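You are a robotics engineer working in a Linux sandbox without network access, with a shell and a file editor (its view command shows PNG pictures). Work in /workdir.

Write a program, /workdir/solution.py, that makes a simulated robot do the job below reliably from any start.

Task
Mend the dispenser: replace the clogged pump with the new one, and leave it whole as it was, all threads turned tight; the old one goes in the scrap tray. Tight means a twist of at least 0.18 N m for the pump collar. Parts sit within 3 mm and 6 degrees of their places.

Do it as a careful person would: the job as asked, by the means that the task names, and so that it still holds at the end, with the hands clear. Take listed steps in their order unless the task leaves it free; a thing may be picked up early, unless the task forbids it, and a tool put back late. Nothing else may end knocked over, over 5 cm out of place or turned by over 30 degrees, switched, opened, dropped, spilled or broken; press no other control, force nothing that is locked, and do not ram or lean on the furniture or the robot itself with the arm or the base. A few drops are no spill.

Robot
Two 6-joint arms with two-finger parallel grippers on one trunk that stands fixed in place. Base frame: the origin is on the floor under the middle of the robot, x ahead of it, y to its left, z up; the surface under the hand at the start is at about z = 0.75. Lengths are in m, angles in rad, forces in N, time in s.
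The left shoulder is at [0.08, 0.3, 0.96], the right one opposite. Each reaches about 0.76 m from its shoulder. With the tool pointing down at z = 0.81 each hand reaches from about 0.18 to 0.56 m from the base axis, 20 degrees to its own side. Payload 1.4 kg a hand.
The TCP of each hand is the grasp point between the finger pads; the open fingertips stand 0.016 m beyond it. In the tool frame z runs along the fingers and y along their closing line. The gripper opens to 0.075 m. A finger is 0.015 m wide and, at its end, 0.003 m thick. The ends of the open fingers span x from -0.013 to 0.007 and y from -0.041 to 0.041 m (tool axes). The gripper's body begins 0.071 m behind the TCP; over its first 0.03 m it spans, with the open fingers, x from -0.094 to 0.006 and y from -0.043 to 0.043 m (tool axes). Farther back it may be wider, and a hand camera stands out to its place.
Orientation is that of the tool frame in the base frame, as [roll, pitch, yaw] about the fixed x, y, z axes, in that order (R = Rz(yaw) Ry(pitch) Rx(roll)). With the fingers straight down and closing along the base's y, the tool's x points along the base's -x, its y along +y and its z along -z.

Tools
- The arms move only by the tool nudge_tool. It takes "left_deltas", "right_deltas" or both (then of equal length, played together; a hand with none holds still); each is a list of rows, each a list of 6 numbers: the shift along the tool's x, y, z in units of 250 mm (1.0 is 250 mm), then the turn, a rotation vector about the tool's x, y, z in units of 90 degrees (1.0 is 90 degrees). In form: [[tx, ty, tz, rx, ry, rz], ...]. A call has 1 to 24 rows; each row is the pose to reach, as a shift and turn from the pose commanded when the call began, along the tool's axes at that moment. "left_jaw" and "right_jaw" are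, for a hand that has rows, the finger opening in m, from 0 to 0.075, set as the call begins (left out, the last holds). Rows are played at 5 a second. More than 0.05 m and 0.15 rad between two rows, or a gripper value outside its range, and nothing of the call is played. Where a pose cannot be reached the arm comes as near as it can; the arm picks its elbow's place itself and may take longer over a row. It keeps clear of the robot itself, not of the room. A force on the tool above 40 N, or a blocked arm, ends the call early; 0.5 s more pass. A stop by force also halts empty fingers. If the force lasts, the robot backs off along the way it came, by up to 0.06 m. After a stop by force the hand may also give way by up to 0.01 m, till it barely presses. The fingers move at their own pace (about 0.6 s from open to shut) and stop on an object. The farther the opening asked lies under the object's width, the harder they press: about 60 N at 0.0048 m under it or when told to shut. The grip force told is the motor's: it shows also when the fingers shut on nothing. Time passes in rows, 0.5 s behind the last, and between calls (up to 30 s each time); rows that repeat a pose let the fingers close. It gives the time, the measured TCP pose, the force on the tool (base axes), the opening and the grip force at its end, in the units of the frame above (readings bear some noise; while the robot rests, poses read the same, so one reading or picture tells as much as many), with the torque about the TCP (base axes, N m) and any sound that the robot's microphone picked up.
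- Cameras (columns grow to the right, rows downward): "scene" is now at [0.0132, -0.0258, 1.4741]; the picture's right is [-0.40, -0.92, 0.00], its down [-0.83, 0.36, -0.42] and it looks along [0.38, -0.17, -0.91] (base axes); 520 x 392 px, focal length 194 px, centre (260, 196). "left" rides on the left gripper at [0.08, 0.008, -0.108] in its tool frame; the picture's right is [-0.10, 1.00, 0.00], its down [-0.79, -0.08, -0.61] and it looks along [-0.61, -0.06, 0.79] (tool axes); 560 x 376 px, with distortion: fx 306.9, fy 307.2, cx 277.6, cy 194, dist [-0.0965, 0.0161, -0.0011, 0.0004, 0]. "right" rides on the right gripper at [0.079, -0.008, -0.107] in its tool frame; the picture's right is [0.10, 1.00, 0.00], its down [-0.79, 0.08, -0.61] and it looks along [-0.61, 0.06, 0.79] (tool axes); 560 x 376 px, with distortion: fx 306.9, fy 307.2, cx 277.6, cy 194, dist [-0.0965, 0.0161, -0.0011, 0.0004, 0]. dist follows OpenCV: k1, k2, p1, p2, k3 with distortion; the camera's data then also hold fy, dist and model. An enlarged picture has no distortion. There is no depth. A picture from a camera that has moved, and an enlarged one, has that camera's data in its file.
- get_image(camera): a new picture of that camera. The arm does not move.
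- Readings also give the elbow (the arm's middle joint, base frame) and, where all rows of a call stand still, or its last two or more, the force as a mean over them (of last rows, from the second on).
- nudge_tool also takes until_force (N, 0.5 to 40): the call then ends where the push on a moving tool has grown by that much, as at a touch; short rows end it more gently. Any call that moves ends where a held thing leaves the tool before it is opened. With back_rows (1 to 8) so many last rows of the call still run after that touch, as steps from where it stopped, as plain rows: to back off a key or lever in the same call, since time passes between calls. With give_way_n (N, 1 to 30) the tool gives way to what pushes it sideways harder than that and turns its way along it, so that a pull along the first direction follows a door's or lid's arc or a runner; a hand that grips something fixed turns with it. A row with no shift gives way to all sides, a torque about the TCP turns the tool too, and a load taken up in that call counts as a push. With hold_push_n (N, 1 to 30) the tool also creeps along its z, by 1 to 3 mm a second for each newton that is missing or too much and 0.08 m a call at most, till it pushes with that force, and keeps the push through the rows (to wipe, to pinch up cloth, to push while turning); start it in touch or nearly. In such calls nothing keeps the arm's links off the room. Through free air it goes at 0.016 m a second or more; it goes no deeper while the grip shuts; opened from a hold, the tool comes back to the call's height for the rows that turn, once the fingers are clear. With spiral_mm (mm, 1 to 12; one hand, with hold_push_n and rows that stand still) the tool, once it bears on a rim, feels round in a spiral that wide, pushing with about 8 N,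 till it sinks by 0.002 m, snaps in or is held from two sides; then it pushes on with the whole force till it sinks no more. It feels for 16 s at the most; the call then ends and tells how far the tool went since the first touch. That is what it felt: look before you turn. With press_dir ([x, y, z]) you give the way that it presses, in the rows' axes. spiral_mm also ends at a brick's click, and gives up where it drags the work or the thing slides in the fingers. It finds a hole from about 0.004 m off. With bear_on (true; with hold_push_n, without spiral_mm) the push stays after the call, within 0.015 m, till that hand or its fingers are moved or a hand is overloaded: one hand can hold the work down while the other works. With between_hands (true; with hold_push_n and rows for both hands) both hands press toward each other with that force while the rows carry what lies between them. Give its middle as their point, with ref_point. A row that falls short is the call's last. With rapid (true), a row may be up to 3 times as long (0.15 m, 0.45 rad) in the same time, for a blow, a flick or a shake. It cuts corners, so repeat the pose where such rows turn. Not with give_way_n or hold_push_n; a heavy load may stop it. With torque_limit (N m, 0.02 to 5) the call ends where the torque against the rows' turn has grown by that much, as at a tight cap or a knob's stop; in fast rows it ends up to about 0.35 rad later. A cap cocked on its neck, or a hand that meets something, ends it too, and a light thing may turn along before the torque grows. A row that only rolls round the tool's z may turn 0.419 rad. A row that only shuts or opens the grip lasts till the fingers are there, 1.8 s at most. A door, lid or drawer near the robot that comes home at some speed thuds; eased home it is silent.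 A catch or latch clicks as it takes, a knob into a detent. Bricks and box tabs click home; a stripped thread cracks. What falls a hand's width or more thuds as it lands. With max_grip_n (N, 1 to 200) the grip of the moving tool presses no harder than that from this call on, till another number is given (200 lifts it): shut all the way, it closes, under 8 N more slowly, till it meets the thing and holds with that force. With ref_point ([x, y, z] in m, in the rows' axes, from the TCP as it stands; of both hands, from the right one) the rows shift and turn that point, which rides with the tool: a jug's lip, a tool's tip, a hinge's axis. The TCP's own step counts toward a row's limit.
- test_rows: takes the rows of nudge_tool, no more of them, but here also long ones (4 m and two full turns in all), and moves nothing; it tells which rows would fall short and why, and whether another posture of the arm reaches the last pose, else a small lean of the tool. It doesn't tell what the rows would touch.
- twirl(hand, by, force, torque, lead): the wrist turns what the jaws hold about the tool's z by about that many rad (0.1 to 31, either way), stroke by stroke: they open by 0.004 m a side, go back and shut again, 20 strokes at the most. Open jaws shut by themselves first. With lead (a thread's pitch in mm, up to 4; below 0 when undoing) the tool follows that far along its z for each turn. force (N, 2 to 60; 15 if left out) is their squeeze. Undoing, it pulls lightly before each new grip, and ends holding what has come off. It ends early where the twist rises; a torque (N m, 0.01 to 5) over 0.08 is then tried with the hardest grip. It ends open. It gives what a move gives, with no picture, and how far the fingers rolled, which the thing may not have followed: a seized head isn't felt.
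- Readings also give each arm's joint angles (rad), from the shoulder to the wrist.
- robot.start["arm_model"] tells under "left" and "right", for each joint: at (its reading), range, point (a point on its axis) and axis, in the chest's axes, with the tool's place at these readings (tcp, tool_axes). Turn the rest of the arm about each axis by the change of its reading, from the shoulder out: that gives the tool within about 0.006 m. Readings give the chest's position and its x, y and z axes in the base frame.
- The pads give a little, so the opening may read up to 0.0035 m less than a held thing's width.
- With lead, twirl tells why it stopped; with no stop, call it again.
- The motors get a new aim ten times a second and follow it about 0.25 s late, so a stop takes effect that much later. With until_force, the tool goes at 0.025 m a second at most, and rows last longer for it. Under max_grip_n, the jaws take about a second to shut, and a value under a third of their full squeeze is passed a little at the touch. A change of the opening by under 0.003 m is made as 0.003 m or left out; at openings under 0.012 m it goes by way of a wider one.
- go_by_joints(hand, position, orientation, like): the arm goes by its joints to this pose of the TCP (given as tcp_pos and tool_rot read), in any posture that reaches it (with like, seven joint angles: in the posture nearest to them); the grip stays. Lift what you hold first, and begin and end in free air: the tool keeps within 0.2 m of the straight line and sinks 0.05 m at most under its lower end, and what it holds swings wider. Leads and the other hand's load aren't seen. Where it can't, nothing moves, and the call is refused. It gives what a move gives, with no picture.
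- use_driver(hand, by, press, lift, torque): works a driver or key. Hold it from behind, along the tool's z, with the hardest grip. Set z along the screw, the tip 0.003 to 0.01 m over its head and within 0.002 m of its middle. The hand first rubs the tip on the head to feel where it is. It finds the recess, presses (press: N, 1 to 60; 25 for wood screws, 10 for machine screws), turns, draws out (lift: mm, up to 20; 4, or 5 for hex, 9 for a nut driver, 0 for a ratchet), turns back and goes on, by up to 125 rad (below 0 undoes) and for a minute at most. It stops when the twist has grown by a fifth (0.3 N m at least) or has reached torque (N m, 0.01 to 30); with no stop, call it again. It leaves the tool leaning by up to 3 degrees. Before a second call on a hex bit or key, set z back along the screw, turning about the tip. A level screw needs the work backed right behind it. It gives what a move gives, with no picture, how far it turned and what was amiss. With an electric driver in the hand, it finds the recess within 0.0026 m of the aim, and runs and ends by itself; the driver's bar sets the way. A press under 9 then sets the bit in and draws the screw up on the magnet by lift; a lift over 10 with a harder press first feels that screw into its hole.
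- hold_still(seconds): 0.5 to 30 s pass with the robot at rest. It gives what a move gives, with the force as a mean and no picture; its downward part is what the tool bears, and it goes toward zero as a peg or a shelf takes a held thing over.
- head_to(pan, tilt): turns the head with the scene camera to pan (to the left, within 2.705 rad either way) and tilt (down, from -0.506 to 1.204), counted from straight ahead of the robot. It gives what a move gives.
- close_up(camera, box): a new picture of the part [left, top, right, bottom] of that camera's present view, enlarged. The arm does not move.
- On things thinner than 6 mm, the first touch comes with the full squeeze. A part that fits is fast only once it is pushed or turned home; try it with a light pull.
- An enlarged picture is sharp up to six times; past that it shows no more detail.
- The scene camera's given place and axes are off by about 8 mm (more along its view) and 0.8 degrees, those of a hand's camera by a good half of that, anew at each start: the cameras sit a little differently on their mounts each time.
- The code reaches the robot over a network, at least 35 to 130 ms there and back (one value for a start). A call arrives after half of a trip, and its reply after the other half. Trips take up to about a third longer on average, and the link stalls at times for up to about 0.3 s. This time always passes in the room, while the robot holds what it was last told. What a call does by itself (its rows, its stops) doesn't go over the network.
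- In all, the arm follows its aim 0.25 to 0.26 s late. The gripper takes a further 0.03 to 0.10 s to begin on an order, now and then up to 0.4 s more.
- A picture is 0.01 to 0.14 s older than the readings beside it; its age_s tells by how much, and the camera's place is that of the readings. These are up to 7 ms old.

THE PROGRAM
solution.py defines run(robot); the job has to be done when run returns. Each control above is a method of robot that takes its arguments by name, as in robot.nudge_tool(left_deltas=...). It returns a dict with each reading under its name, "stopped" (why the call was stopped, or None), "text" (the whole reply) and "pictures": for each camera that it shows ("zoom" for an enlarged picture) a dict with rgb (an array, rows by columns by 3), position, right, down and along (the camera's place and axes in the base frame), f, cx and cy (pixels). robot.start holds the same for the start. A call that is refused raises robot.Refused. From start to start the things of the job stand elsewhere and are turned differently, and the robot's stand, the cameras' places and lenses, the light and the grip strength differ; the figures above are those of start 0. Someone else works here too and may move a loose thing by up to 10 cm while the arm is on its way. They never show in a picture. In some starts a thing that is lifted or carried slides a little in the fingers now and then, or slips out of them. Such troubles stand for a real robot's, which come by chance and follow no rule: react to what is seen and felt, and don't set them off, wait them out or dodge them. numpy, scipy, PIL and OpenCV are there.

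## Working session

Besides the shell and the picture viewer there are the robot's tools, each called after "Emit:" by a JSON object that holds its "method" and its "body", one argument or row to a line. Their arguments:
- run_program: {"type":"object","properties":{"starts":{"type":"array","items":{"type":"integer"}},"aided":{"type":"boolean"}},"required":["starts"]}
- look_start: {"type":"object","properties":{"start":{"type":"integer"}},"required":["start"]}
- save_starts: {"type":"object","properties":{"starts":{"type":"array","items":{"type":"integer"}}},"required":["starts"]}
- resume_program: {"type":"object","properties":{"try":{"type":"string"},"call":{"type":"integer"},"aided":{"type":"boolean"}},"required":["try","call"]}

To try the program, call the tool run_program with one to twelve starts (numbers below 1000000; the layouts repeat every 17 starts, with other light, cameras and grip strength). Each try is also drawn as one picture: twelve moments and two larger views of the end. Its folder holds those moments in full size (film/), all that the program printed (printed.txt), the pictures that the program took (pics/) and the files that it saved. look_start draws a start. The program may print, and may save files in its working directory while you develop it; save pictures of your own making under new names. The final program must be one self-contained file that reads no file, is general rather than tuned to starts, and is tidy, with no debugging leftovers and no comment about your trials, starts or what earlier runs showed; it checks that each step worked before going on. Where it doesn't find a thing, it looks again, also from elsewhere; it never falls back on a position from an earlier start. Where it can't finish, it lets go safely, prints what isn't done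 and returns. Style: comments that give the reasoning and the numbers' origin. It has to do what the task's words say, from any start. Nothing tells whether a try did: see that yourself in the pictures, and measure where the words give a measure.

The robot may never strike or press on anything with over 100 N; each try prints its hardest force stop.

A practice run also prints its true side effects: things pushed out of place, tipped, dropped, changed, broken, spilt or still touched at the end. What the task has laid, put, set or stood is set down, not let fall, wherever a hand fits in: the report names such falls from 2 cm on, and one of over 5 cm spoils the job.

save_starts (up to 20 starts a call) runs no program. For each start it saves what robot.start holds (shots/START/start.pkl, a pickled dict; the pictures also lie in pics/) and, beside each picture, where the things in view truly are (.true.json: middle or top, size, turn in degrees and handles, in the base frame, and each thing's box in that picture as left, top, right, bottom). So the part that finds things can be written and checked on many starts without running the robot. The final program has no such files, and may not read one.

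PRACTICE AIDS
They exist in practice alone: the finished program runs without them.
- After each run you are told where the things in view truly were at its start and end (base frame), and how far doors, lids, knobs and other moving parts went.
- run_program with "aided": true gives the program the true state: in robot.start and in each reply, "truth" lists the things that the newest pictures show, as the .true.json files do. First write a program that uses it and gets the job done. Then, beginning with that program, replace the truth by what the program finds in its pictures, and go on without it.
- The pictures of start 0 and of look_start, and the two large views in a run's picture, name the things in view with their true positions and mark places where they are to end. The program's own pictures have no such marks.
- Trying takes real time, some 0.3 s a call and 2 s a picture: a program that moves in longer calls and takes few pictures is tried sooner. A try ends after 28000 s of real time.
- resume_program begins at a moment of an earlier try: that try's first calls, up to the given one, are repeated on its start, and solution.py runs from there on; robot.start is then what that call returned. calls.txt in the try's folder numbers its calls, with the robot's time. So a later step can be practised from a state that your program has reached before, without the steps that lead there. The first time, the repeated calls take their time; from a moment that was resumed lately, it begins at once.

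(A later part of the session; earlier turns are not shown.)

```bash
cd /workdir && sed -n 1,330p src/85_*
```

```text
# ------------------------------------------------------------------ mender

class Mender(Handler):
    """The job. The right hand steadies the bottle from the side, the left one works from above.

    What is still to do follows from where each part is, so after any trouble
    the robot can stand back, look at the table anew and go on."""

    STACK = "new pump", "collar", "head", "cover"
    PITCH, THREAD = 0.003, 0.009  # m that the collar rises in a turn, and in all till it is free
    # N m as read. The wrist's friction reads up to 0.15, so at TIGHT the collar has 0.3 and more.
    BITES, TIGHT = 0.17, 0.45
    # Heights (m) of a part's foot over the bottle's at which it is lined up:
    # just clear of what it goes over or into, and just above the narrowest place.
    GATES = {"new pump": (0.133, 0.075), "collar": (0.168, 0.131), "head": (0.162,), "cover": (0.175, 0.112)}

    def __init__(self, robot):
        super().__init__(robot)
        self.seats = {name: shift(z=z) for name, z in SEAT.items()}
        self.home, self.steadied, self.fitted, self.searches = None, False, set(), Counter()

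    def on_bottle(self, name):
        return self.world.parent(name) == "bottle"

    def rise(self):
        """Straight up, as nothing is known yet of what stands round the hands."""
        for hand in HANDS:
            self.move(hand, tool(self.world.place(hand) + 0.085 * UP, 0, 12 * DEG), load=FREE)

    def survey(self):
        """Stands back and looks for what is not where it was: from the head, and else with the hands' cameras."""
        world = self.world
        for hand in HANDS:
            self.rest(hand)
        overview = self.table_picture()
        for name in world.things:
            if world.parent(name) is None and (name in self.astray or not self.see("scene", name)):
                self.astray.add(name)
                world.lose(name, world.pose(name))
        lost = [name for name in world.things if name in self.astray]
        for name in lost:
            self.searches[name] += 1  # if it is lost a second time, the head's camera may have erred
            if self.searches[name] % 2 and self.locate("scene", overview, name):
                continue
            found = any(self.locate(hand, self.whole_picture(hand), name) for hand in self.lookouts(world.place(name)))
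            for hand in HANDS:
                self.rest(hand)
            if not (found or self.locate("scene", overview, name) or name == "old pump"):  # the rest can go on without it
                raise Trouble(f"the {name} is not to be seen")
        self.space.chart(overview)
        if "spares" in lost and world.parent("new pump") == "spares":
            # The head's camera errs by up to 3 cm, too much to work beside that tray. A close look mends most of it.
            with suppress(NoRoom):
                self.approach("left", "new pump", self.choose_grip(["left"], "new pump")[1])
            self.rest("left")
            self.space.chart(overview)

    def proceed(self):
        world = self.world
        if world.parent("old pump") != "scrap" and "old pump" not in self.astray:
            for name in ("cover", "head", "collar"):
                if self.on_bottle(name):
                    self.take_off(name)
                if world.held("left") == name:
                    self.park("left")
            self.scrap_old_pump()
        for name in self.STACK:
            if name not in self.fitted:
                if name != "collar" or not self.on_bottle(name):
                    self.put_on(name)
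                if name == "collar":
                    self.screw_on()
                if name == "head":
                    self.aim_nozzle()
                self.check_seat(name)
        self.rest("left")
        self.release()
        self.rest("right")
        if norm(untwist(inv(self.home) @ world.pose("bottle")) * np.repeat([1, 0.05], 3)) > 0.01:
            self.carry_home()
            self.rest("right")

    def withdraw(self):
        """Takes the hands off the work. They keep the parts that they carry."""
        self.steadied = False
        for hand in HANDS:
            with suppress(Trouble):
                self.feel(hand)
            with suppress(Trouble):
                if self.world.held(hand) == "bottle":
                    self.park(hand)
                elif self.world.held(hand):
                    self.lift(hand)
                elif self.fingers_at[hand]:
                    self.open(hand)
                    self.back_off(hand)
                # Up first, as something may now stand beside the hand.
                above = shift(z=0.06) @ self.world.pose(hand)
                if above[2, 3] < 0.95 and self.space.room(hand, [above], self.world.width(hand)) > 0:
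                    self.edge_to(hand, above)
                self.rest(hand)

    def let_go(self, hand):
        """Puts down what a hand still has: properly if it can be, else as low as the hand gets where it is."""
        with suppress(Trouble):
            return self.park(hand)
        name = self.world.held(hand)
        if name:
            T = resting(name, self.world.pose(name))
            with suppress(Trouble):
                self.lower(hand, self.holding(hand, T))
            self.open(hand)
            self.back_off(hand)

    def work(self):
        """Goes on after each trouble, till the same one has come four times or there were twelve in all."""
        troubles = Counter()
        while max(troubles.values(), default=0) < 4 and sum(troubles.values()) < 12:
            try:
                if not troubles:
                    self.rise()
                self.survey()
                # A part that twice wouldn't go where it should is taken afresh.
                if max(troubles.values(), default=0) == 2 and self.world.held("left") in ("cover", "head", "collar"):
                    self.park("left")
                self.proceed()
                break
            except Trouble as trouble:
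                print(f"{trouble}; looking again")
                troubles[str(trouble)] += 1
                self.withdraw()
        for hand in filter(self.world.held, HANDS):
            with suppress(Trouble):
                self.let_go(hand)
                self.rest(hand)
        undone = [f"the {name} is not fitted" for name in self.STACK if name not in self.fitted]
        if self.world.parent("old pump") != "scrap":
            undone.append("the old pump was not seen in the scrap tray")
        print("not done: " + "; ".join(undone) if undone else "the dispenser is mended")

    # The bottle

    def holder(self, T, heading):
        """The steadying grip: the fingertips end short of the bottle's middle, out of the left hand's way."""
        return shift(*-0.011 * toward(heading)) @ grip_frame("bottle", T, heading, 78 * DEG)

    def work_spot(self, clear_of=None):
        """Where the bottle should stand for both hands to work on it, turned to the holder's heading there."""
        world, space = self.world, self.space
        now, family = world.pose("bottle"), world.family("bottle")
        # Both arms are at their ease a little left of the middle, with the holder pointing away from its shoulder.
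        cost = lambda xy, heading: 0.06 * norm(np.subtract(xy, (0.35, 0.07))) + 0.015 * abs(wrap(heading - 35 * DEG))
        options = [(cost(xy, heading), standing(xy, heading)) for heading in np.arange(20, 55, 7.5) * DEG
                   for xy in lattice(np.arange(0.33, 0.44, 0.01), np.arange(-0.02, 0.2, 0.015)).reshape(-1, 2)]
        stay = 0.006 if self.home is None else 0.02  # what it is worth not to carry it, and not to carry it again
        options += [(cost(now[:2, 3], yaw_of(T)) - stay, T) for T in (now @ spin(k * np.pi / 2) for k in range(4))]
        if clear_of:
            options = [(cost, T) for cost, T in options if norm(T[:3, 3] - world.place(clear_of)) > 0.1]
        obstacles = space.obstacles([*family, *HANDS])

        def worth(T):
            room = space.footing("bottle", T, obstacles) + 0.01 * (norm((T - now)[:3, 3]) < MM)
            ahead = world.chains["left"].ahead(T[:3, 3])
            needs = [("left", tool(apply(T, [0, 0, z]), ahead + 30 * DEG, lean * DEG)) for z, lean in ((0.19, 0), (0.27, 25))]
            for hand, pose in needs + [("right", back(self.holder(T, yaw_of(T)), way)) for way in (0, 0.035)]:
                if room > 0:
                    room = min(room, space.room(hand, [pose], 0.075, [*family, *HANDS]))
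            return room

        return best(options, worth, 0, "there is no place where both hands can work on the bottle")

    def take_bottle(self, hand, goal):
        self.take(hand, "bottle", goal)
        if self.home is None:
            self.home = self.world.pose("bottle")
        self.world.gripped(hand, "bottle")

    def carry_bottle(self, ends):
        """Takes the bottle to one of some (cost, frame) places, with whichever hand can."""
        hand, goal, end = self.choose_grip(HANDS, "bottle", ends)
        self.take_bottle(hand, goal)
        self.lift(hand)
        self.set_down(hand, end)
        if hand == "left":
            self.rest(hand)

    def carry_to(self, spot):
        self.carry_bottle([(0, spot @ spin(k * np.pi / 2)) for k in range(4)])

    def carry_home(self):
        """Back to where it stood; if the hand has no room there, well within the 5 cm and 30 degrees allowed."""
        offsets = [np.zeros(3)] + [0.02 * toward(angle) for angle in np.arange(0, 360, 60) * DEG]
        self.carry_bottle([(norm(offset) + 0.06 * abs(turn), shift(*offset) @ self.home @ spin(turn))
                           for offset in offsets for turn in (0, -14 * DEG, 14 * DEG)])

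    def steady(self):
        """The right hand holds the bottle at the work spot."""
        if self.steadied:
            return
        world, spot = self.world, self.work_spot()
        if norm(spot[:3, 3] - world.place("bottle")) > MM or abs(wrap(yaw_of(spot) - yaw_of(world.pose("bottle")), np.pi / 2)) > DEG:
            self.carry_to(spot)
        T = world.pose("bottle")
        self.take_bottle("right", self.holder(T, yaw_of(spot) + wrap(yaw_of(T) - yaw_of(spot), np.pi / 2)))
        self.steadied = True
        # About 5 N, with its own weight, keep it down when parts are pulled off.
        self.bear("right", 0.8 * self.WIND_UP / world.chains["right"].softness(world.pose("right")) * UP)
        world.rests("bottle", standing(T[:3, 3]))
        world.loosen("right rest", doubt(2, 2, 1, 1))
        self.must_see("right", "bottle")

    def release(self):
        if self.steadied:
            self.steadied = False
            self.open("right")
            self.back_off("right")

    # Taking apart

    def pull(self, most):
        """Pulls the left hand up, ever harder up to `most` newtons. Tells whether it came away."""
        start = self.world.pose("left")
        for force in range(3, most + 1, 3):
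            self.move("left", shift(z=2 * MM) @ start, load=-force * UP, pace=0.008)
            if self.world.place("left")[2] > start[2, 3] + 0.007:
                return True
        self.bear("left", FREE)
        return False

    def find_nozzle(self):
        """Looks at the head, from other sides if need be, till it is plain where its nozzle points."""
        world, tried = self.world, []
        for _ in range(4):
            T = world.pose("head")
            if tried or norm(world.place("left") - T[:3, 3]) > 0.09:
                options = [(self.awkward("left", goal) + novelty(heading, tried), goal)
                           for heading in np.arange(0, 360, 15) * DEG for goal in [grip_frame("head", T, heading, 12 * DEG)]]
                goal = best(options, lambda goal: self.grip_room("left", "head", back(goal, 0.03)))
                self.travel("left", self.stance("left", goal, GRIPS["head"].opening, 0.06), jaw=GRIPS["head"].opening)
                self.must_see("left", "head", margin=0.035)
            tried.append(angles_of(world.pose("left"))[0])
            view = self.must_see("left", "head", around=world.skin("head"), margin=0.02).view
            turn = nozzle_turn(view, inv(world.camera("left")) @ world.pose("head"))
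            if turn is not None:
                world.rehang("head", world.parent("head"), turn)
                return
        raise Trouble("the head's nozzle is not to be seen")

    def take_off(self, name):
        world = self.world
        self.steady()
        if name == "collar":
            return self.unscrew()
        if name == "head":  # it turns at a touch, but its place is with the nozzle over a side of the bottle
            self.find_nozzle()
            turn = yaw_of(world.between("bottle", "head"))
            self.seats["head"] = shift(z=SEAT["head"]) @ spin(turn - wrap(turn, np.pi / 2))
        self.take("left", name, self.choose_grip(["left"], name)[1])
        world.gripped("left", name)
        start = world.pose("left")
        if not self.pull(21):
            world.rehang(name, "bottle")
            raise Trouble(f"the {name} does not come off")
        self.lift("left", start)

    def over_bottle(self, z, heading):
        """The frame on the bottle's axis for what the left hand holds, with the hand at this heading."""
        return self.facing("left", self.world.pose("bottle") @ shift(z=z), heading)

    def park(self, hand):
        """Stands the held thing on the table: the bottle close by, a part where the left hand works beside it."""
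        world, space, name = self.world, self.space, self.world.held(hand)
        if "pump" in name:
            raise NoRoom("a pump can't stand")
        bottle = world.place("bottle")
        places = lattice(np.arange(0.25, 0.52, 0.015), np.arange(-0.1, 0.55, 0.015)).reshape(-1, 2)
        places = places[norm(places - world.chains["left"].base[:2]) < 0.46]  # its reach, pointing down
        # The cover is tall, so it goes farther off and leaves the near room to the others.
        aside = {"bottle": 0, "cover": 0.27}.get(name, 0.14)
        options = [(0.05 * norm(xy - bottle[:2] - [0, aside]) + 0.02 * (aside > 0 and xy[1] < bottle[1] + 0.06)
                    + 2 * MM * abs(off), (xy, world.chains[hand].ahead(xy) + off))
                   for xy in places for off in np.arange(-80, 81, 20) * DEG]
        obstacles = space.obstacles(world.family(hand))
        # If the fingertips have come to stand out under a part, they touch first and it settles the last bit.
        tips = apply(inv(world.pose(name)), world.skin(hand))[:, 2].min()
        frame_of = lambda option: self.facing(hand, standing(option[0], z=TABLE_Z + max(2 * MM - tips, 0)), option[1])

        def worth(option):
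            T = frame_of(option)
            room = space.footing(name, T, obstacles)
            return room if room < 0 else min(room, self.grip_room(hand, name, self.holding(hand, T), 0.06 if aside else 0.02))

        self.set_down(hand, frame_of(best(options, worth, 0, f"there is no room to put the {name} down")))

    def scrap_old_pump(self):
        world = self.world
        if world.held("right") != "old pump":
            self.rest("left")
            self.release()
            self.pick("right", "old pump", self.choose_grip(["right"], "old pump")[1])

        def lying(place, z=0.0):
            """The pump in the tray, on its flange and the end of its tube, the hand on top but for a roll."""
            x, y, turn, roll = place
            pump = shift(z=z) @ world.pose("scrap") @ lying_in_scrap(x, y, turn)
            fingers = world.between("old pump", "right")[:3, 2]
            return pump @ spin(roll - bearing(fingers))

        # The tray's floor is 183 by 113 mm: these places leave 10 mm or more round the pump.
        places = [(x, y, end + skew * DEG, roll * DEG) for x in (-0.012, 0, 0.012) for end in (0, np.pi)
                  for y, skew in ((0, 0), (0, 15), (0, -15), (0, 30), (0, -30), (0.022, 0), (-0.022, 0))
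                  for roll in (0, -15, 15)]
        hand_at = lambda place, z=0.0: self.holding("right", lying(place, z))
        options = [(np.abs([x, y, wrap(turn, np.pi), roll]) @ [0.15, 0.1, 0.005, 0.02]
                    + self.awkward("right", hand_at((x, y, turn, roll))), (x, y, turn, roll))
                   for x, y, turn, roll in places]
        worth = lambda place: self.space.room("right", [hand_at(place, z) for z in (0.012, 0.06)],
                                              GRIPS["old pump"].opening, ["scrap"])
        place = best(options, worth, -3 * MM, "the scrap tray is out of reach")
        self.bring("right", lying(place, 0.06))
        # Only one end of the tray is in view from here, and this far out the hand may be 4 cm off.
        view, T = self.picture("right", world.skin("scrap"), 0.03), world.pose("scrap")
        suspects = [(view, None, T @ shift(x, y), doubt(7, 0.3, 0.1, 3))
                    for x in np.arange(-3, 4) * 0.015 for y in (-0.02, 0, 0.02)]
        if self.choose("right", "scrap", suspects, self.SURE) is None:
            self.astray.add("scrap")
            raise Trouble("the scrap tray is not where it was")
        self.bring("right", lying(place, 0.025))
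```

```bash
cd /workdir && sed -n 331,600p src/85_*; cat src/90_run.py; cat dev/spot.py
```

```text
        self.see("right", "scrap")
        if abs(self.lower("right", hand_at(place))) > 0.01:
            raise Trouble("the old pump does not rest in the scrap tray")
        self.feel("right")
        self.open("right", "scrap")
        self.back_off("right")
        self.move("right", back(world.pose("right"), 0.03))
        if self.choose("right", "old pump", self.in_scrap("right")) is None:
            world.rehang("old pump", None)
            self.astray.add("old pump")
            raise Trouble("the old pump is not to be seen in the scrap tray")
        self.rest("right")

    # The collar's thread

    def at_collar(self, heading):
        return grip_frame("collar", self.world.pose("collar"), heading, 0)

    def stroke(self):
        """The headings between which the left hand can turn the collar without meeting the right one."""
        ahead = self.world.chains["left"].ahead(self.world.place("collar"))
        headings = ahead + np.arange(-120, 121, 5) * DEG
        rooms = np.array([self.space.room("left", [self.at_collar(heading)], GRIPS["collar"].opening,
                                          self.world.family("bottle")) for heading in headings])
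        runs = np.cumsum(rooms < min(4 * MM, rooms.max() / 2))
        free = headings[runs == runs[rooms.argmax()]][1:]
        if len(free) < 6:
            raise Trouble("there is no room to turn the collar")
        return free[0], free[-1]

    def regrip(self, heading, force=None):
        self.open("left")
        self.move("left", self.at_collar(heading), load=FREE)
        self.see("left", "collar", around=self.world.skin("collar"), margin=0.03)
        self.settle("left", self.at_collar(heading), 1.5 * MM)
        self.shut("left", "collar", force)

    def wind(self, angle):
        """Takes in that the collar was turned by this much, to the left."""
        parent, T = self.world.things["collar"]
        self.world.things["collar"] = parent, shift(z=self.PITCH * angle / (2 * np.pi)) @ T
        self.world.loosen("collar", doubt(0, 0.4, 0, 0))

    def unscrew(self):
        first, last = self.stroke()
        self.take("left", "collar", self.at_collar(first))
        for _ in range(int(5 * 2 * np.pi / (last - first))):  # the thread has about three turns
            self.wind(last - first)
            self.move("left", self.at_collar(last))
            grip = self.world.between("left", "collar")
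            if self.pull(6):
                self.world.put("collar", "left", grip, doubt(1.5, 2, 2, 1))
                self.world.gripped("left", "collar")
                return self.lift("left")
            self.regrip(first)
        raise Trouble("the collar does not come off")

    # Putting together

    def pick(self, hand, name, goal):
        self.take(hand, name, goal)
        self.world.gripped(hand, name)
        self.lift(hand)

    def repark(self, name):
        """Takes a part however it can be taken, and sets it where there is room."""
        hand, goal, _ = self.choose_grip(HANDS, name, anyhow=True)
        self.pick(hand, name, goal)
        self.park(hand)
        self.rest(hand)

    def make_room(self, name):
        """One step toward a grip on a part that has come to a tight place: the holder, the part or its neighbour goes."""
        world = self.world
        self.rest("left")
        if self.steadied:
            self.release()
            return self.rest("right")
        try:
            self.repark(name)
        except NoRoom:
            others = [other for other in ("bottle", *self.STACK) if other != name and world.parent(other) is None]
            other = min(others, key=lambda other: norm(world.place(other) - world.place(name)))
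            if world.held("left") or world.held("right") or norm(world.place(other) - world.place(name)) > 0.12:
                raise
            self.carry_to(self.work_spot(name)) if other == "bottle" else self.repark(other)

    def fetch(self, name):
        world, ends = self.world, []
        if name == "head":  # best so that it can go on with its nozzle as it was
            ends = [(0.01 * abs(turn), world.pose("bottle") @ self.seats[name] @ spin(turn))
                    for turn in np.arange(-180, 180, 45) * DEG]
        for _ in range(4):
            try:
                if name == "head":
                    self.find_nozzle()
                return self.pick("left", name, self.choose_grip(["left"], name, ends)[1])
            except NoRoom:
                if world.held("left") or world.parent(name):
                    raise
                self.make_room(name)
        raise Trouble(f"the {name} can't be taken")

    def neck(self, heights=(0.095, 0.175)):
        """Points round the top of the dispenser."""
        return apply(self.world.pose("bottle"), lattice([-0.02, 0.02], [-0.02, 0.02], heights).reshape(-1, 3))

    def way_on(self, name):
        """Chooses how the hand is turned to put its part on. Returns the hand's frame by the part's height."""
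        world = self.world
        family = world.family("bottle")
        ahead = world.chains["left"].ahead(world.place("bottle"))
        # The head goes on with its nozzle as it was if there is room for that; else it is turned afterwards.
        liked = angles_of(self.holding("left", world.pose("bottle") @ self.seats[name]))[0] if name == "head" else ahead
        options = [(abs(off) * (0.015 if name == "head" else 0.002), liked + off) for off in np.arange(-180, 180, 10) * DEG]

        def worth(heading):
            low, high = (self.holding("left", self.over_bottle(z, heading)) for z in (SEAT[name], self.GATES[name][0]))
            return self.space.room("left", [low, high, back(low, 0.04)], GRIPS[name].opening, family)

        heading = best(options, worth, -5 * MM, f"there is no room to put the {name} on")
        if name != "head":
            return lambda z: self.over_bottle(z, heading)
        world.loosen("new pump", doubt(0.6, 0, 0, 0))  # its play in the neck is as much as the head forgives
        turn = spin(yaw_of(inv(world.pose("new pump")) @ self.over_bottle(0, heading)))
        return lambda z: world.pose("new pump") @ shift(z=z - SEAT["new pump"]) @ turn

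    def line_up(self, name, at, z, load=None):
        """Brings the held part to a height on the axis, by both hands' cameras."""
        self.move("left", self.holding("left", at(z + 0.004)), pace=0.008, load=load)
        around = self.neck((0.135, 0.185)) if name == "head" else self.neck()
        for _ in range(2):
            for camera, margin in (("right", 0.015), ("left", 0.025)):
                self.see(camera, name, "bottle", around=around, margin=margin)
            self.settle("left", self.holding("left", at(z)), 0.6 * MM)

    def put_on(self, name):
        world = self.world
        self.steady()
        if world.held("left") != name:
            self.fetch(name)
        if not self.steadied:
            self.rest("left")
            self.steady()
        at, gates = self.way_on(name), self.GATES[name]
        z = SEAT[name] + self.THREAD * (name == "collar")
        above = lambda: world.between("bottle", name)[2, 3] - z

        def press(force, T=np.eye(4)):
            with suppress(Trouble):  # a hard push may end as a blocked arm
                self.move("left", world.pose("bottle") @ shift(z=above()) @ T @ seated, load=force * UP)

        self.bring("left", at(gates[0] + 0.008))
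        for gate in gates[:-1]:
            self.line_up(name, at, gate)
        for attempt in range(7):
            self.line_up(name, at, gates[-1], FREE if attempt else None)
            seated = inv(world.pose("bottle")) @ self.holding("left", at(z))  # the hand's frame, in the bottle's
            self.lower("left", world.pose("bottle") @ shift(*0.5 * MM * np.sqrt(attempt) * toward(2.4 * attempt)) @ seated)
            self.see("right", name, "bottle", around=self.neck())
            # Caught on a rim, it is wriggled under a light push; if friction holds it there, it is set on anew.
            for k in range(4):
                if above() > 4 * MM:
                    press(4, frame(rotation((-1) ** k * 10 * DEG * UP), 0.4 * MM * k * toward(2.4 * k)))
            if above() < 4 * MM:
                break
        else:
            raise Trouble(f"the {name} does not go on")
        if name == "head":
            press(12)
        if name == "cover":  # it snaps home at 15 to 20 N, and pops off at a small pull
            self.heard = ""
            for force in range(12, 37, 4):
                press(force)
                if "snap" in self.heard:
                    break
        self.feel("left")
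        self.open("left", "bottle", 2 * UP)
        if above() < 0:  # it can't be lower than its seat: the fingers have slid down on it
            world.put(name, "bottle", shift(z=z) @ spin(yaw_of(world.between("bottle", name))), world.SEATED)
        self.back_off("left")
        if name == "cover" and self.heard.rfind("snap") <= self.heard.rfind("pop"):
            raise Trouble("the cover has not snapped home")

    def aim_nozzle(self):
        """Turns the head on its stem till the nozzle points as it did, to a third of the 6 degrees allowed."""
        world = self.world
        for left in range(3, -1, -1):
            self.find_nozzle()
            off = yaw_of(inv(self.seats["head"]) @ world.between("bottle", "head"))
            if abs(off) < (2 if left else 4) * DEG:
                return
            if left:
                end = world.pose("head") @ spin(-np.clip(off, -np.pi / 2, np.pi / 2))
                self.take("left", "head", self.choose_grip(["left"], "head", [(0, end)])[1])
                world.rehang("head", "left")
                self.move("left", self.holding("left", end))
                self.settle("left", self.holding("left", end))
                self.open("left", "bottle")
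                self.back_off("left")
        raise Trouble("the nozzle does not point as it did")

    def check_seat(self, name):
        """Sees from two sides that a part fits the pictures better on its seat than 5 or 10 mm above it."""
        world, scores, share = self.world, np.zeros(3), 0
        seat = shift(z=SEAT[name]) @ spin(yaw_of(world.between("bottle", name)))
        for camera in HANDS:
            self.see(camera, "bottle", around=self.neck())
            view, fits = self.picture(camera, self.neck(), 0.012), []
            with world.supposing():
                for z in (0, 5 * MM, 10 * MM):
                    world.put(name, "bottle", shift(z=z) @ seat, doubt(0.3, 0.5, 0.7, 1))
                    fits.append(world.match(camera, view, world.family("bottle"))[0])
            scores += [max(fit.score, 0) for fit in fits]
            share += fits[0].share[name] / 2
        if scores.argmax() > 0 or share < self.SEEN:
            raise Trouble(f"the {name} does not sit right")
        world.put(name, "bottle", self.seats[name], world.SEATED)
        self.fitted.add(name)

    def screw_on(self):
        """Turns the collar down in steps, small ones once it begins to bite, until the twist is well over 0.18 N m."""
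        world = self.world
        self.steady()
        first, heading = stroke = self.stroke()
        self.take("left", "collar", self.at_collar(heading))
        twist = 0
        for _ in range(150):  # three turns take about 70 steps
            step = 15 * DEG if twist < self.BITES else 4 * DEG
            if heading - step < first - 5 * DEG:
                heading = stroke[1]
                self.regrip(heading)
            heading -= step
            self.wind(-step)
            self.move("left", self.at_collar(heading), load=3 * UP)
            if abs(world.width("left") - GRIPS["collar"].width) > 2.5 * MM:
                raise Trouble("the fingers slid off the collar")
            twist = world.readings["left_moment"][2]
            if twist > self.BITES:
                twist = self.call("hold_still", seconds=1)["left_moment"][2]
                if twist > self.TIGHT:
                    break
        else:
            raise Trouble("the collar does not get tight")
        self.open("left")
        self.back_off("left")


def run(robot):
    Mender(robot).work()
from L import *
# work spot and bottle grips for each layout, from the state after the first survey
seen=set()
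for d in sorted(glob.glob('/workdir/runs/03[0-9]_*')+glob.glob('/workdir/runs/026_*'),reverse=True):
    run=d.split('/')[-1]; lay=int(run.split('start')[1])%17
    if lay in seen or 'take_off cover' not in open(d+'/log.txt').read(): continue
    seen.add(lay); m=state(run,step='take_off cover'); w=m.world; t0=time.time(); s='%2d %s'%(lay,np.round(w.place('bottle')[:2]*1e3))
    try:
        spot=m.work_spot(); s+=' spot %s h %.0f foot %.0f'%(np.round(spot[:2,3]*1e3),yaw_of(spot)/DEG,1e3*m.space.footing('bottle',spot,m.space.obstacles([*w.family('bottle'),*HANDS])))
        s+=' holder %.0f'%(1e3*m.space.room('right',[back(m.holder(spot,yaw_of(spot)),x) for x in (0,.035)],.075,[*w.family('bottle'),*HANDS]))
        if norm((spot-w.pose('bottle'))[:3,3])>MM:
            h,g,e=m.choose_grip(HANDS,'bottle',[(0,spot@spin(k*np.pi/2)) for k in range(4)]); s+=' carry %s %s room %.0f %.0f'%(h,np.round(np.array(angles_of(g))[:2]/DEG),1e3*m.grip_room(h,'bottle',g),1e3*m.grip_room(h,'bottle',e@inv(w.pose('bottle'))@g))
    except Trouble as t: s+=' !! %s'%t
    print(s,'%.0fs'%(time.time()-t0),flush=True)
```

```bash
cd /workdir && cat src/30_* src/40_*
```

```text
# ------------------------------------------------------------------ vision
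# Things are found by laying their outlines on the edges in a picture.

def soft(x):
    return 1 / (1 + np.exp(-np.clip(x, -30, 30)))


def likeness(colour, rgb):
    """0 to 1. Ratios of channels are used as they hold in light and in shadow."""
    r, g, b = np.moveaxis(rgb + 4.0, -1, 0)
    rg, gb = np.log(r / g), np.log(g / b)
    if colour == "teal":  # in its own shadow it is lit by the table, and takes on some of that colour
        dark = soft((45 - r) / 6)
        return (soft((0.24 + 0.07 * dark - np.abs(gb - rg - 0.48 - 0.07 * dark)) / 0.04)
                * soft((0.62 + 0.3 * dark - gb) / 0.06) * soft((0.24 - rg) / 0.04))
    if colour == "green":
        return soft((-rg - 0.15) / 0.06) * soft((gb - 0.4) / 0.06)
    if colour == "red":
        return soft((rg - 0.55) / 0.08) * soft((0.55 - gb) / 0.08)
    if colour == "wood":
        return soft((rg - 0.1) / 0.04) * soft((0.8 - rg) / 0.05) * soft((gb - 0.65) / 0.08)
    return soft((85 - r) / 10) * soft((0.6 - gb) / 0.1)  # black


class View:
    """A picture without distortion, and the camera frame that was told with it."""

    def __init__(self, picture):
        rgb = np.ascontiguousarray(picture["rgb"])
        self.f = picture["f"]
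        self.centre = np.array([picture["cx"], picture["cy"]]) - 0.5  # told from the pixel's corner
        self.size = np.array(rgb.shape[1::-1])
        if "dist" in picture:
            matrix = lambda fy: np.array([[self.f, 0, self.centre[0]], [0, fy, self.centre[1]], [0, 0, 1]])
            maps = cv2.initUndistortRectifyMap(matrix(picture["fy"]), np.array(picture["dist"], float), None,
                                               matrix(self.f), rgb.shape[1::-1], cv2.CV_32FC1)
            rgb = cv2.remap(rgb, *maps, cv2.INTER_CUBIC, borderMode=cv2.BORDER_REPLICATE)
        self.rgb = rgb
        self.smooth = cv2.GaussianBlur(rgb.astype(np.float32), (0, 0), 0.7)
        self.told = frame(square_up(np.c_[picture["right"], picture["down"], picture["along"]]), picture["position"])
        self.half = cv2.GaussianBlur(cv2.resize(rgb, None, fx=0.5, fy=0.5, interpolation=cv2.INTER_AREA)
                                     .astype(np.float32), (0, 0), 0.6)
        self.slopes = [cv2.Sobel(self.half, -1, *d) / 8 / (self.half.mean(2, keepdims=True) + 25)
                       for d in ((1, 0), (0, 1))]
        self.maps = {}

    def pixels(self, points):
        return self.centre + self.f * points[..., :2] / np.maximum(points[..., 2:], 1e-3)

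    def holds(self, pixels, margin=2):
        return ((pixels >= margin) & (pixels < self.size - 1 - margin)).all(-1)

    def colours(self, pixels):
        pixels = pixels.astype(np.float32)
        return cv2.remap(self.smooth, pixels[..., 0], pixels[..., 1], cv2.INTER_LINEAR,
                         borderMode=cv2.BORDER_REPLICATE)

    def edge_map(self, colour, way):
        """At half size: how well an edge with its outward normal at way * 22.5 degrees suits each pixel."""
        way = way if colour else way % 8
        if (colour, way) not in self.maps:
            (gx, gy), (c, s, _) = self.slopes, toward(way * np.pi / 8)
            edge = np.maximum(norm(c * gx + s * gy) - 1.2 * norm(c * gy - s * gx), 0)
            edge = edge / (edge + 0.05)
            if colour:
                if colour not in self.maps:
                    self.maps[colour] = likeness(colour, self.half).astype(np.float32)
                beside = lambda k: cv2.warpAffine(self.maps[colour], np.float32([[1, 0, -k * c], [0, 1, -k * s]]),
                                                  edge.shape[::-1], borderMode=cv2.BORDER_REPLICATE)
                edge = 1.5 * edge * (0.15 + 0.85 * beside(-1.5)) * (1 - 0.7 * beside(1.5))
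            edge = cv2.GaussianBlur(cv2.dilate(edge.astype(np.float32), np.ones((2, 2), np.uint8)), (0, 0), 0.7)
            self.maps[colour, way] = edge - 0.6 * cv2.blur(edge, (13, 13))  # clutter counts for less
        return self.maps[colour, way]


def outline(view, solid, T, gap):
    """Points of a solid's outline and creases, `gap` pixels apart: (points, normals, is crease)."""
    corners = apply(T, solid.points)
    found = [(np.zeros((0, 3)), np.zeros((0, 2)), np.zeros(0, bool))]
    if corners[:, 2].min() > 0.01:
        pixels = view.pixels(corners)
        hull = cv2.convexHull(pixels.astype(np.float32), returnPoints=False)[:, 0]
        for loop in [hull] + solid.loops:
            i, j = loop, np.roll(loop, -1)
            side = pixels[j] - pixels[i]
            length = norm(side) * (loop is hull or ~(np.isin(i, hull) & np.isin(j, hull)))
            run = np.r_[0, np.cumsum(length)]
            at = np.arange(gap / 2, run[-1], max(gap, run[-1] / 400))
            k = np.searchsorted(run, at, side="right") - 1
            t = (at - run[k]) / length[k]
            t = (t * corners[i[k], 2] / (t * corners[i[k], 2] + (1 - t) * corners[j[k], 2]))[:, None]
            normals = side[k, ::-1] * [1, -1] / length[k, None]
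            normals *= np.sign((normals * (pixels[i[k]] - pixels[loop].mean(0))).sum(1))[:, None]
            found.append((solid.points[i[k]] * (1 - t) + solid.points[j[k]] * t, normals,
                          np.full(len(k), loop is not hull)))
    return [np.concatenate(column) for column in zip(*found)]


class Marks:
    """The outline points that can be seen of all things, with the frames (camera axes) as given.

    bodies: {name: solids}; screens: (solid, frame) pairs that only hide."""

    def __init__(self, view, bodies, frames, screens, gap=5, border=2):
        self.view, rows = view, []
        for name, solids in bodies.items():
            for solid in solids:
                points, normals, crease = outline(view, solid, frames[name], gap)
                seen = view.holds(view.pixels(apply(frames[name], points)), border)
                rows += [(name, solid, *row) for row in zip(points[seen], normals[seen], crease[seen])]
        column = lambda k, *shape: np.array([row[k] for row in rows]).reshape(len(rows), *shape)
        self.owner, self.solid, self.crease = column(0), column(1), column(4).astype(bool)
        self.points, self.normals = column(2, 3), column(3, 2)
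        placed, seen = self.placed(frames), np.ones(len(rows), bool)
        hiders = [(solid, frames[name]) for name in bodies for solid in bodies[name] if not solid.clear]
        # An outline must not hide itself, and the hands' shapes are known only to 2 mm.
        for k, (solid, T) in enumerate(hiders + screens):
            margin = -2 * MM if k >= len(hiders) else 0.3 * MM
            seen[seen] = ~solid.hides(inv(T)[:3, 3], apply(inv(T), placed[seen]), margin)
        for key in ("owner", "solid", "crease", "points", "normals"):
            setattr(self, key, getattr(self, key)[seen])
        self.weight = np.array([solid.weight for solid in self.solid])
        self.colour = np.array([None if c else s.colour for s, c in zip(self.solid, self.crease)], object)

    def placed(self, frames):
        placed = np.zeros_like(self.points)
        for name in np.unique(self.owner):
            placed[self.owner == name] = apply(frames[name], self.points[self.owner == name])
        return placed

    def pixels(self, frames):
        return self.view.pixels(self.placed(frames))

    def edges(self, frames, reach):
        """The likeliest edge along each normal: its pixel, and its strength from 0 to 1."""
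        start, normals = self.pixels(frames), self.normals[:, None]
        steps = np.arange(-reach - 4.0, reach + 5)
        line = start[:, None] + steps[:, None] * normals
        rgb = np.mean([self.view.colours(line + k * normals[..., ::-1] * [-1, 1]) for k in (-1.5, 0, 1.5)], 0)
        slope = norm(rgb[:, 4:-2] - rgb[:, 2:-4])
        score = slope / (slope + 0.1 * (rgb[:, 3:-3].mean(2) + 25))
        for colour in set(self.colour) - {None}:
            like = likeness(colour, rgb[self.colour == colour])
            suits = (0.05 + 0.95 * like[:, :-6]) * (1 - 0.6 * like[:, 6:])
            # Colour tells which edge is meant. Close by it counts for less, as a glossy rim turns grey.
            score[self.colour == colour] *= np.maximum(suits, 0.5 if reach <= 3 else 0)
        peak = np.pad((slope[:, 1:-1] >= slope[:, :-2]) & (slope[:, 1:-1] > slope[:, 2:]), ((0, 0), (1, 1)))
        score, steps = score * peak * self.view.holds(line[:, 3:-3]), steps[3:-3]
        k = np.clip((score * np.exp(-0.5 * (steps / reach) ** 2)).argmax(1), 1, len(steps) - 2)
        before, at, after = (slope[np.arange(len(k)), k + d] for d in (-1, 0, 1))
        offset = steps[k] + np.clip(0.5 * (before - after) / np.minimum(before - 2 * at + after, -1e-6), -1, 1)
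        return start + offset[:, None] * self.normals, score[np.arange(len(k)), k]


def slopes(function, x):
    """A function's value and its Jacobian."""
    value = function(x)
    return value, np.stack([(function(x + 1e-4 * e) - value) / 1e-4 for e in np.eye(len(x))], -1)


class Fit:
    """Lays bodies on a picture's edges.

    scene(z) gives the bodies' frames and the screens, in camera axes; z is
    scaled so that what was known before the picture is 0 +- 1."""

    def __init__(self, view, bodies, scene, z, reaches=(6, 4, 3, 2)):
        self.view, self.z, self.covariance, self.score = view, z, np.eye(len(z)), -np.inf
        self.found, self.share, self.gain = 0.0, dict.fromkeys(bodies, 0.0), dict.fromkeys(bodies, 0.0)
        for reach in reaches:
            frames, screens = scene(z)
            marks = Marks(view, bodies, frames, screens)
            if len(marks.points) < 8:
                return
            edges, strength = marks.edges(frames, reach)
            miss, J = slopes(lambda z: ((marks.pixels(scene(z)[0]) - edges) * marks.normals).sum(1), z)
            step = np.zeros(len(z))
            # Ever tighter robust weights let stray edges drop out. Neighbouring
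            # points err together, so each counts as good to about two pixels.
            for width in np.maximum(reach / np.array([1, 2, 3, 3, 3]), 0.7):
                weight = strength ** 2 * marks.weight / (1 + ((miss + J @ step) / width) ** 2) ** 2 / (1 + width) ** 2
                information = J.T @ (J * weight[:, None]) + np.eye(len(z))
                step = -np.linalg.solve(information, J.T @ (weight * miss) + z)
            z = z + step
        good = (np.abs(miss + J @ step) < 1.3) & (strength > 0.25)
        self.z, self.covariance, self.marks, self.good = z, np.linalg.inv(information), marks, good
        gains = (good * strength - 0.2) * marks.weight  # chance gives about 0.2 a point
        self.score = gains.sum() - 0.5 * z @ z
        self.found = np.average(good, weights=marks.weight)  # the share of the outlines that lies on edges
        for name in np.unique(marks.owner):
            mine = marks.owner == name
            self.share[name], self.gain[name] = np.average(good[mine], weights=marks.weight[mine]), gains[mine].sum()


def guesses(view, bodies, scene, z, keep=3):
    """Starts for a Fit: the outlines slid, scaled and turned as far as z's doubt allows."""
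    frames, screens = scene(z)
    marks = Marks(view, bodies, frames, screens, gap=6, border=-30)
    if len(marks.points) < 8:
        return []
    start, J = slopes(lambda z: marks.pixels(scene(z)[0]), z)
    middle = start.mean(0)
    arms = start - middle
    reach = int(np.clip(1.6 * norm(J.mean(0)).max(), 2, 90))  # 3.2 sigma, in half-size pixels
    size = np.sqrt((arms ** 2).sum(1).mean())
    ranges = []
    for field in (arms, arms[:, ::-1] * [-1, 1]):  # growing, turning; steps move the outline by 3 pixels
        sigma = norm(np.einsum("ni,nik->k", field, J)) / (arms ** 2).sum()
        n = min(int(2.5 * sigma * size / 3 + 0.5), 3)
        ranges.append(np.arange(-n, n + 1) * max(3 / size, 2.5 * sigma / 3.5))
    pad, padded, maps = 3 * reach + 40, {}, []
    for colour, normal in zip(marks.colour, marks.normals):
        key = colour, int(round(bearing(normal) / (np.pi / 8))) % 16
        if key not in padded:
            padded[key] = np.pad(view.edge_map(*key), pad)
        maps.append(padded[key])
    peaks = []
    for grow in ranges[0]:
        for turn in ranges[1]:
            moved = start + grow * arms + turn * arms[:, ::-1] * [-1, 1]
            votes = np.zeros((2 * reach + 1, 2 * reach + 1), np.float32)
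            for edge, weight, (i, j) in zip(maps, marks.weight, np.round(moved / 2 + 0.25).astype(int) + pad):
                patch = edge[max(j - reach, 0):j + reach + 1, max(i - reach, 0):i + reach + 1]
                if patch.shape == votes.shape:
                    votes += weight * patch
            for _ in range(2):
                j, i = np.unravel_index(votes.argmax(), votes.shape)
                peaks.append((votes[j, i], moved + 2 * np.array([i - reach, j - reach])))
                votes[max(j - 3, 0):j + 4, max(i - 3, 0):i + 4] = -np.inf
    goals, starts = [], []
    for _, goal in sorted(peaks, key=lambda peak: -peak[0]):
        if len(goals) < keep and all(norm(goal - other).mean() > 6 for other in goals):
            goals.append(goal)
            guess, weight = z, 2 / len(goal)
            for _ in range(2):
                miss, J = slopes(lambda z: (marks.pixels(scene(z)[0]) - goal).ravel(), guess)
                guess = guess - np.linalg.solve(weight * J.T @ J + np.eye(len(z)), weight * J.T @ miss + guess)
            starts.append(guess)
    return starts


def best_fit(view, bodies, scene, n):
    zero = np.zeros(n)
    fits = [Fit(view, bodies, scene, z) for z in [zero] + guesses(view, bodies, scene, zero)]
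    return max(fits, key=lambda fit: fit.score)


def nozzle_turn(view, T):
    """How far a head at T (camera axes) is to be turned to have its nozzle where the picture has it, or None.

    From some sides the nozzle is black on black, but its top always has the very shade of the head's top."""
    colours = lambda points: view.colours(view.pixels(apply(T, points * MM)))
    own = np.median(colours(lattice([-5, 0, 5], [-5, 0, 5], [22])[:, :, 0]), (0, 1))
    turns = np.arange(-180, 180, 2) * DEG

    def alike(xs, ys):
        points = lattice(xs, ys, [20]).reshape(-1, 3)
        ratios = np.log((colours(np.array([apply(spin(turn), points) for turn in turns])) + 8) / (own + 8))
        shade = ratios.mean(2)
        return np.exp(-(shade / 0.25) ** 2 - (norm(ratios - shade[..., None]) / 0.1) ** 2).mean(1)

    across, along = np.arange(-2, 3), np.arange(-18, -12)
    votes = alike(across, along) * (1 - (2 * alike([-4.5, 4.5], along) + alike(across, [-22])) / 3)
    top, off = votes.max(), wrap(turns - turns[votes.argmax()])
    if top < max(0.35, 2 * votes[np.abs(off) > 30 * DEG].max()):
        return None
    return turns[votes.argmax()] + np.average(off, weights=np.maximum(votes - top / 2, 0))


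def likely_places(view, eye, name):
    """Where on the table a thing of one colour may stand: that colour within its outline, bare wood round it.

    The wood tells the dispenser from its drawings on the leaflet."""
    solid = SHAPES[name][0]
    corners = solid.points[4::8]
    inside = solid.middle + np.vstack([k * (corners - solid.middle) for k in (0.4, 0.8)])
    foot = corners[:4] + np.sign(corners[:4]) * [0.015, 0.015, 0]
    around = np.vstack([foot + t * (np.roll(foot, 1, 0) - foot) for t in (0, 0.25, 0.5, 0.75)])
    places = lattice(np.arange(0.2, 0.72, 0.007), np.arange(-0.65, 0.65, 0.007), [TABLE_Z]).reshape(-1, 3)
    looks = {colour: likeness(colour, view.smooth).astype(np.float32) for colour in (solid.colour, "wood")}

    def share(colour, points):
        pixels = view.pixels(apply(inv(eye), places[:, None] + points)).astype(np.float32)
        return cv2.remap(looks[colour], pixels[..., 0], pixels[..., 1], cv2.INTER_LINEAR).mean(1)

    yaws = np.arange(0, 180, 15) * DEG
    scores = np.array([share(solid.colour, apply(spin(yaw), inside)) * share("wood", apply(spin(yaw), around))
                       for yaw in yaws])
    least = max(0.1, scores.max() / 2)
    for _ in range(3):
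        k, best = np.unravel_index(scores.argmax(), scores.shape)
        if scores[k, best] > least:
            yield standing(places[best], yaws[k])
        scores[:, norm(places - places[best]) < 0.05] = 0


# ------------------------------------------------------------------- world

def doubt(xy, z, tilt, yaw):
    """Standard deviations of a frame, from mm and degrees."""
    return np.array([xy * MM, xy * MM, z * MM, tilt * DEG, tilt * DEG, yaw * DEG])


class World:
    """A Kalman filter over where the hands, cameras and things truly are.

    The hands lie up to 20 mm and 7 degrees from their readings. That error is
    kept as joint offsets, sag under the arm's weight, an offset of the tool and
    a small rest that holds only near the present posture. Each thing hangs on
    a parent (the room, a hand or another thing). Every picture improves all."""

    ARM_DOUBT = np.r_[np.array([0.8, 2.5, 2.5, 3, 1.5, 2.2]) * DEG, np.array([0.15, 0.15, 0.5, 1]) * DEG,
                      doubt(2.5, 5, 0.7, 0.7)]
    REST_DOUBT = doubt(1.5, 1.5, 0.45, 0.45)
    SEATED = doubt(0.1, 0.1, 0.1, 0.5)

    def __init__(self, start):
        chest = np.array(start["chest position"])
        self.chains = {h: Chain(start["arm_model"][h], chest) for h in HANDS}
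        self.x, self.P, self.slots = np.zeros(0), np.zeros((0, 0)), {}
        self.things, self.mounts, self.readings, self.read, self.q, self.levers = {}, {}, start, {}, {}, {}
        self.reset("scene", np.r_[8 * MM, 8 * MM, 15 * MM, [0.8 * DEG] * 3])  # as the task gives it
        self.scene_told = np.eye(4)
        for hand in HANDS:
            self.reset(hand, self.ARM_DOUBT)
            self.reset(hand + " rest", self.REST_DOUBT)
        self.note(start)
        for name, y in (("scrap", -0.2), ("spares", 0.2), ("bottle", 0)):  # to be looked for ahead of the robot
            self.lose(name, shift(0.45, y))
        for name in ("old pump", "collar", "head", "cover"):
            self.put(name, "bottle", shift(z=SEAT[name]), self.SEATED)
        self.put("new pump", "spares", shift(z=SPARE_SEAT), doubt(1, 0.5, 1, 1))
        self.told_mounts = {h: inv(self.read[h]) @ View(start["pictures"][h]).told for h in HANDS}
        for hand in HANDS:
            self.fit_mount(hand, View(start["pictures"][hand]))

    def reset(self, slot, sigma):
        if slot not in self.slots:
            self.slots[slot] = len(self.x) + np.arange(len(sigma))
            self.x, self.P = np.pad(self.x, (0, len(sigma))), np.pad(self.P, (0, len(sigma)))
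        k = self.slots[slot]
        self.x[k], self.P[k], self.P[:, k] = 0, 0, 0
        self.P[k, k] = sigma ** 2

    def loosen(self, slot, sigma, axes=np.eye(4)):
        """Adds doubt; for a thing, `axes` (in its own frame) are those that it may have moved along and about."""
        R, k = axes[:3, :3], self.slots[slot]
        spread = np.block([[R, np.cross(axes[:3, 3], R.T).T], [0 * R, R]]) * sigma
        self.P[np.ix_(k, k)] += spread @ spread.T

    @contextmanager
    def supposing(self):
        """Whatever is put or taken in within this block is forgotten after it."""
        known = dict(self.things), self.x.copy(), self.P.copy()
        try:
            yield
        finally:
            self.things, self.x, self.P = known

    def note(self, reply):
        """Takes in new readings. The rest of a hand's error fades as its joints move on."""
        if "left_tcp_pos" not in reply:
            return
        self.readings = reply
        for hand in HANDS:
            q = np.array(reply[hand + "_joint angles"])[Chain.JOINTS]
            travel = norm(q - self.q.get(hand, q))
            if travel > 0.004:  # more than the readings' noise
                keep, k = np.exp(-travel / 1.5 - 0.02), self.slots[hand + " rest"]
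                self.x[k] *= keep
                self.P[k] *= keep
                self.P[:, k] *= keep
                self.loosen(hand + " rest", self.REST_DOUBT * np.sqrt(1 - keep ** 2))
            self.q[hand], self.levers[hand] = q, self.lever(hand, q)
            roll, pitch, yaw = reply[hand + "_tool_rot"]
            R = rotation([0, 0, yaw]) @ rotation([0, pitch, 0]) @ rotation([roll, 0, 0])
            self.read[hand] = frame(R, reply[hand + "_tcp_pos"])

    def lever(self, hand, q):
        """How the arm's error terms shift and turn the tool (base axes) in a posture."""
        T, points, J = self.chains[hand].forward(q)
        # Rough link masses (kg), their middles and the joint that carries each.
        links = ((1.4, points[1:3].mean(0), 1), (1.0, points[2:4].mean(0), 2), (0.7, points[4], 3),
                 (0.8, apply(T, [-0.035, 0, -0.1]), 5))
        load = [sum(9.8 * mass * np.cross(middle - points[j], -UP) @ J[3:, j] for mass, middle, k in links if k >= j)
                for j in range(1, 5)]
        return np.hstack([J, J[:, 1:5] * load, np.kron(np.eye(2), T[:3, :3])])

    def width(self, hand):
        return self.readings[hand + "_width"]

    def pose(self, name, x=None):
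        """The true frame of a hand or a thing."""
        x = self.x if x is None else x
        if name is None:
            return np.eye(4)
        if name in HANDS:
            error = self.levers[name] @ x[self.slots[name]] + x[self.slots[name + " rest"]]
            T = self.read[name]
            return frame(rotation(error[3:]) @ T[:3, :3], T[:3, 3] + error[:3])
        parent, T = self.things[name]
        return self.pose(parent, x) @ T @ twist(x[self.slots[name]])

    def place(self, name):
        return self.pose(name)[:3, 3]

    def between(self, parent, name):
        return inv(self.pose(parent)) @ self.pose(name)

    def camera(self, name, x=None):
        x = self.x if x is None else x
        if name == "scene":
            return self.scene_told @ twist(x[self.slots["scene"]])
        return self.pose(name, x) @ self.mounts[name]

    def note_view(self, camera, view):
        """Takes in the camera frame that came with a picture; it has more digits than the readings."""
        if camera == "scene":
            self.scene_told = view.told
        else:
            self.read[camera] = view.told @ inv(self.told_mounts[camera])
        return view

    def as_read(self, hand, goal):
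        """What the readings will say when the hand truly is at the goal."""
        q, _ = self.chains[hand].solve(goal, self.q[hand])
        for _ in range(2):
            keep = np.exp(-norm(q - self.q[hand]) / 1.5)
            error = self.lever(hand, q) @ self.x[self.slots[hand]] + keep * self.x[self.slots[hand + " rest"]]
            read = frame(rotation(-error[3:]) @ goal[:3, :3], goal[:3, 3] - error[:3])
            q, _ = self.chains[hand].solve(read, q)
        return read

    def put(self, name, parent, T, sigma):
        """Hangs a thing on a parent, at T in the parent's frame."""
        self.things[name] = parent, T
        self.reset(name, sigma)

    def lose(self, name, T):
        """Keeps a thing out of sight and out of the way till it is found: under the floor where it last was."""
        self.put(name, None, standing(T[:3, 3], yaw_of(T), -1), doubt(0, 0, 0, 0))

    def rehang(self, name, parent, turn=0.0):
        """Hangs a thing on another parent, where it is; turned about its axis if so told."""
        S, k = spin(turn), self.slots[name]
        T, A = self.between(parent, name) @ S, np.eye(len(self.x))
        A[k] = slopes(lambda x: untwist(inv(self.pose(parent, x) @ T) @ self.pose(name, x) @ S), self.x)[1]
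        self.things[name], self.x[k], self.P = (parent, T), 0, A @ self.P @ A.T

    def observe(self, function, sigma):
        """Takes in that function(state) is zero, give or take sigma."""
        miss, J = slopes(function, self.x)
        gain = self.P @ J.T @ np.linalg.inv(J @ self.P @ J.T + np.diag(np.square(sigma)))
        self.x, self.P = self.x - gain @ miss, self.P - gain @ J @ self.P

    def rests(self, name, T):
        """Takes in that a thing rests on the table, as high and as tilted as the frame T."""
        self.rehang(name, None)
        self.loosen(name, doubt(1, 3, 2, 1))
        self.observe(lambda x: (self.pose(name, x) - T)[2], [0.1 * DEG] * 3 + [0.2 * MM])

    def gripped(self, hand, name):
        """Takes in that the jaws have shut on a thing: its axis then lies midway between them."""
        self.rehang(name, hand)
        self.loosen(name, np.r_[0.5 * MM, 3 * MM, 0.5 * MM, 2 * DEG, DEG, 2 * DEG], self.between(name, hand))
        self.loosen(hand + " rest", doubt(0.7, 0.5, 0.2, 0.2))

        def skew(x):
            T = inv(self.pose(hand, x)) @ self.pose(name, x)
            axis, foot = T[:3, 2], T[:3, 3]
            square = np.sin(4 * np.arctan2(T[1, 0], T[1, 1])) / 4 if name == "bottle" else 0  # its sides are flat
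            return np.r_[(foot - axis * (axis @ foot))[1], axis[1], square]

        self.observe(skew, [0.5 * MM, DEG, DEG])

    def shake(self, name, far):
        """Adds the doubt that a thing has moved by about `far` metres in the way that it is free to."""
        parent, turn = self.parent(name), far / 0.04
        if parent in HANDS:  # it can slide and swing between the pads
            sigma = np.r_[far, 0.05 * far, far, 0.05 * turn, turn, 0.2 * turn]
            self.loosen(name, sigma, self.between(name, parent))
        elif parent is None:
            self.loosen(name, np.r_[far, far, 0, 0, 0, turn / 2], frame(self.pose(name)[:3, :3].T))

    def parent(self, name):
        return self.things[name][0] if name in self.things else "lost"

    def root(self, name):
        """The thing that carries it on the table or in a hand; maybe itself."""
        return self.root(self.parent(name)) if self.parent(name) in self.things else name

    def held(self, hand):
        return next((name for name in self.things if self.parent(name) == hand), None)

    def bulk(self, name):
        """(solid, frame) pairs of a hand or a thing."""
        if name in HANDS:
            wrist = self.pose(name) @ ROLL_AXIS @ spin(-self.q[name][-1])
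            return hand_bulk(self.pose(name), self.width(name)) + [(solid, wrist) for solid in WRIST]
        return [(solid, self.pose(name)) for solid in SHAPES[name]]

    def skin(self, *names):
        return skin([pair for name in names for pair in self.bulk(name)])

    def family(self, name):
        """A thing and all that sits on it."""
        return [name] + [n for child in self.things if self.parent(child) == name for n in self.family(child)]

    def finger_frames(self, hand, T):
        return {side: T @ shift(y=side * self.width(hand) / 2) for side in FINGERS}

    def fit_mount(self, hand, view):
        """Finds where a hand's camera sits from the fingers that it sees."""
        mount = self.told_mounts[hand]
        sigma = doubt(5, 6, 0.45, 0.45)  # as the task gives it

        def scene(z):
            T = inv(mount @ twist(sigma * z))
            return self.finger_frames(hand, T), [(PALM[0], T)]

        self.mounts[hand] = mount @ twist(sigma * best_fit(view, FINGERS, scene, 6).z)

    def match(self, camera, view, names):
        """Fits the named things to a picture; everything else only hides them.

        Returns the fit, and how its z changes the state."""
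        others = [n for n in self.things if n not in names]
        eye = inv(self.camera(camera))
        fixed = [(solid, eye @ self.pose(n)) for n in others for solid in SHAPES[n] if not solid.clear]
        for hand in HANDS:
            T = eye @ self.pose(hand)
            fixed += [(solid, T) for solid in (PALM[:1] if hand == camera else PALM)]
            fixed += [(solid, F) for side, F in self.finger_frames(hand, T).items() for solid in FINGERS[side]]

        def frames(x):
            eye = inv(self.camera(camera, x))
            return {name: eye @ self.pose(name, x) for name in names}

        # Only those few directions of the state matter that move the things in this picture.
        values, vectors = np.linalg.eigh(self.P)
        root = vectors * np.sqrt(np.maximum(values, 0))
        now = frames(self.x)
        moves = lambda x: np.concatenate([untwist(inv(now[n]) @ T) * np.repeat([1, 0.05], 3)
                                          for n, T in frames(x).items()])
        _, sizes, ways = np.linalg.svd(slopes(moves, self.x)[1] @ root, full_matrices=False)
        basis = root @ ways[sizes > min(0.03 * MM, sizes[0] / 2)].T
        scene = lambda z: (frames(self.x + basis @ z), fixed)
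        return best_fit(view, {n: SHAPES[n] for n in names}, scene, basis.shape[1]), basis

    def accept(self, fit, basis):
        self.x = self.x + basis @ fit.z
        self.P = self.P - basis @ (np.eye(len(fit.z)) - fit.covariance) @ basis.T
```

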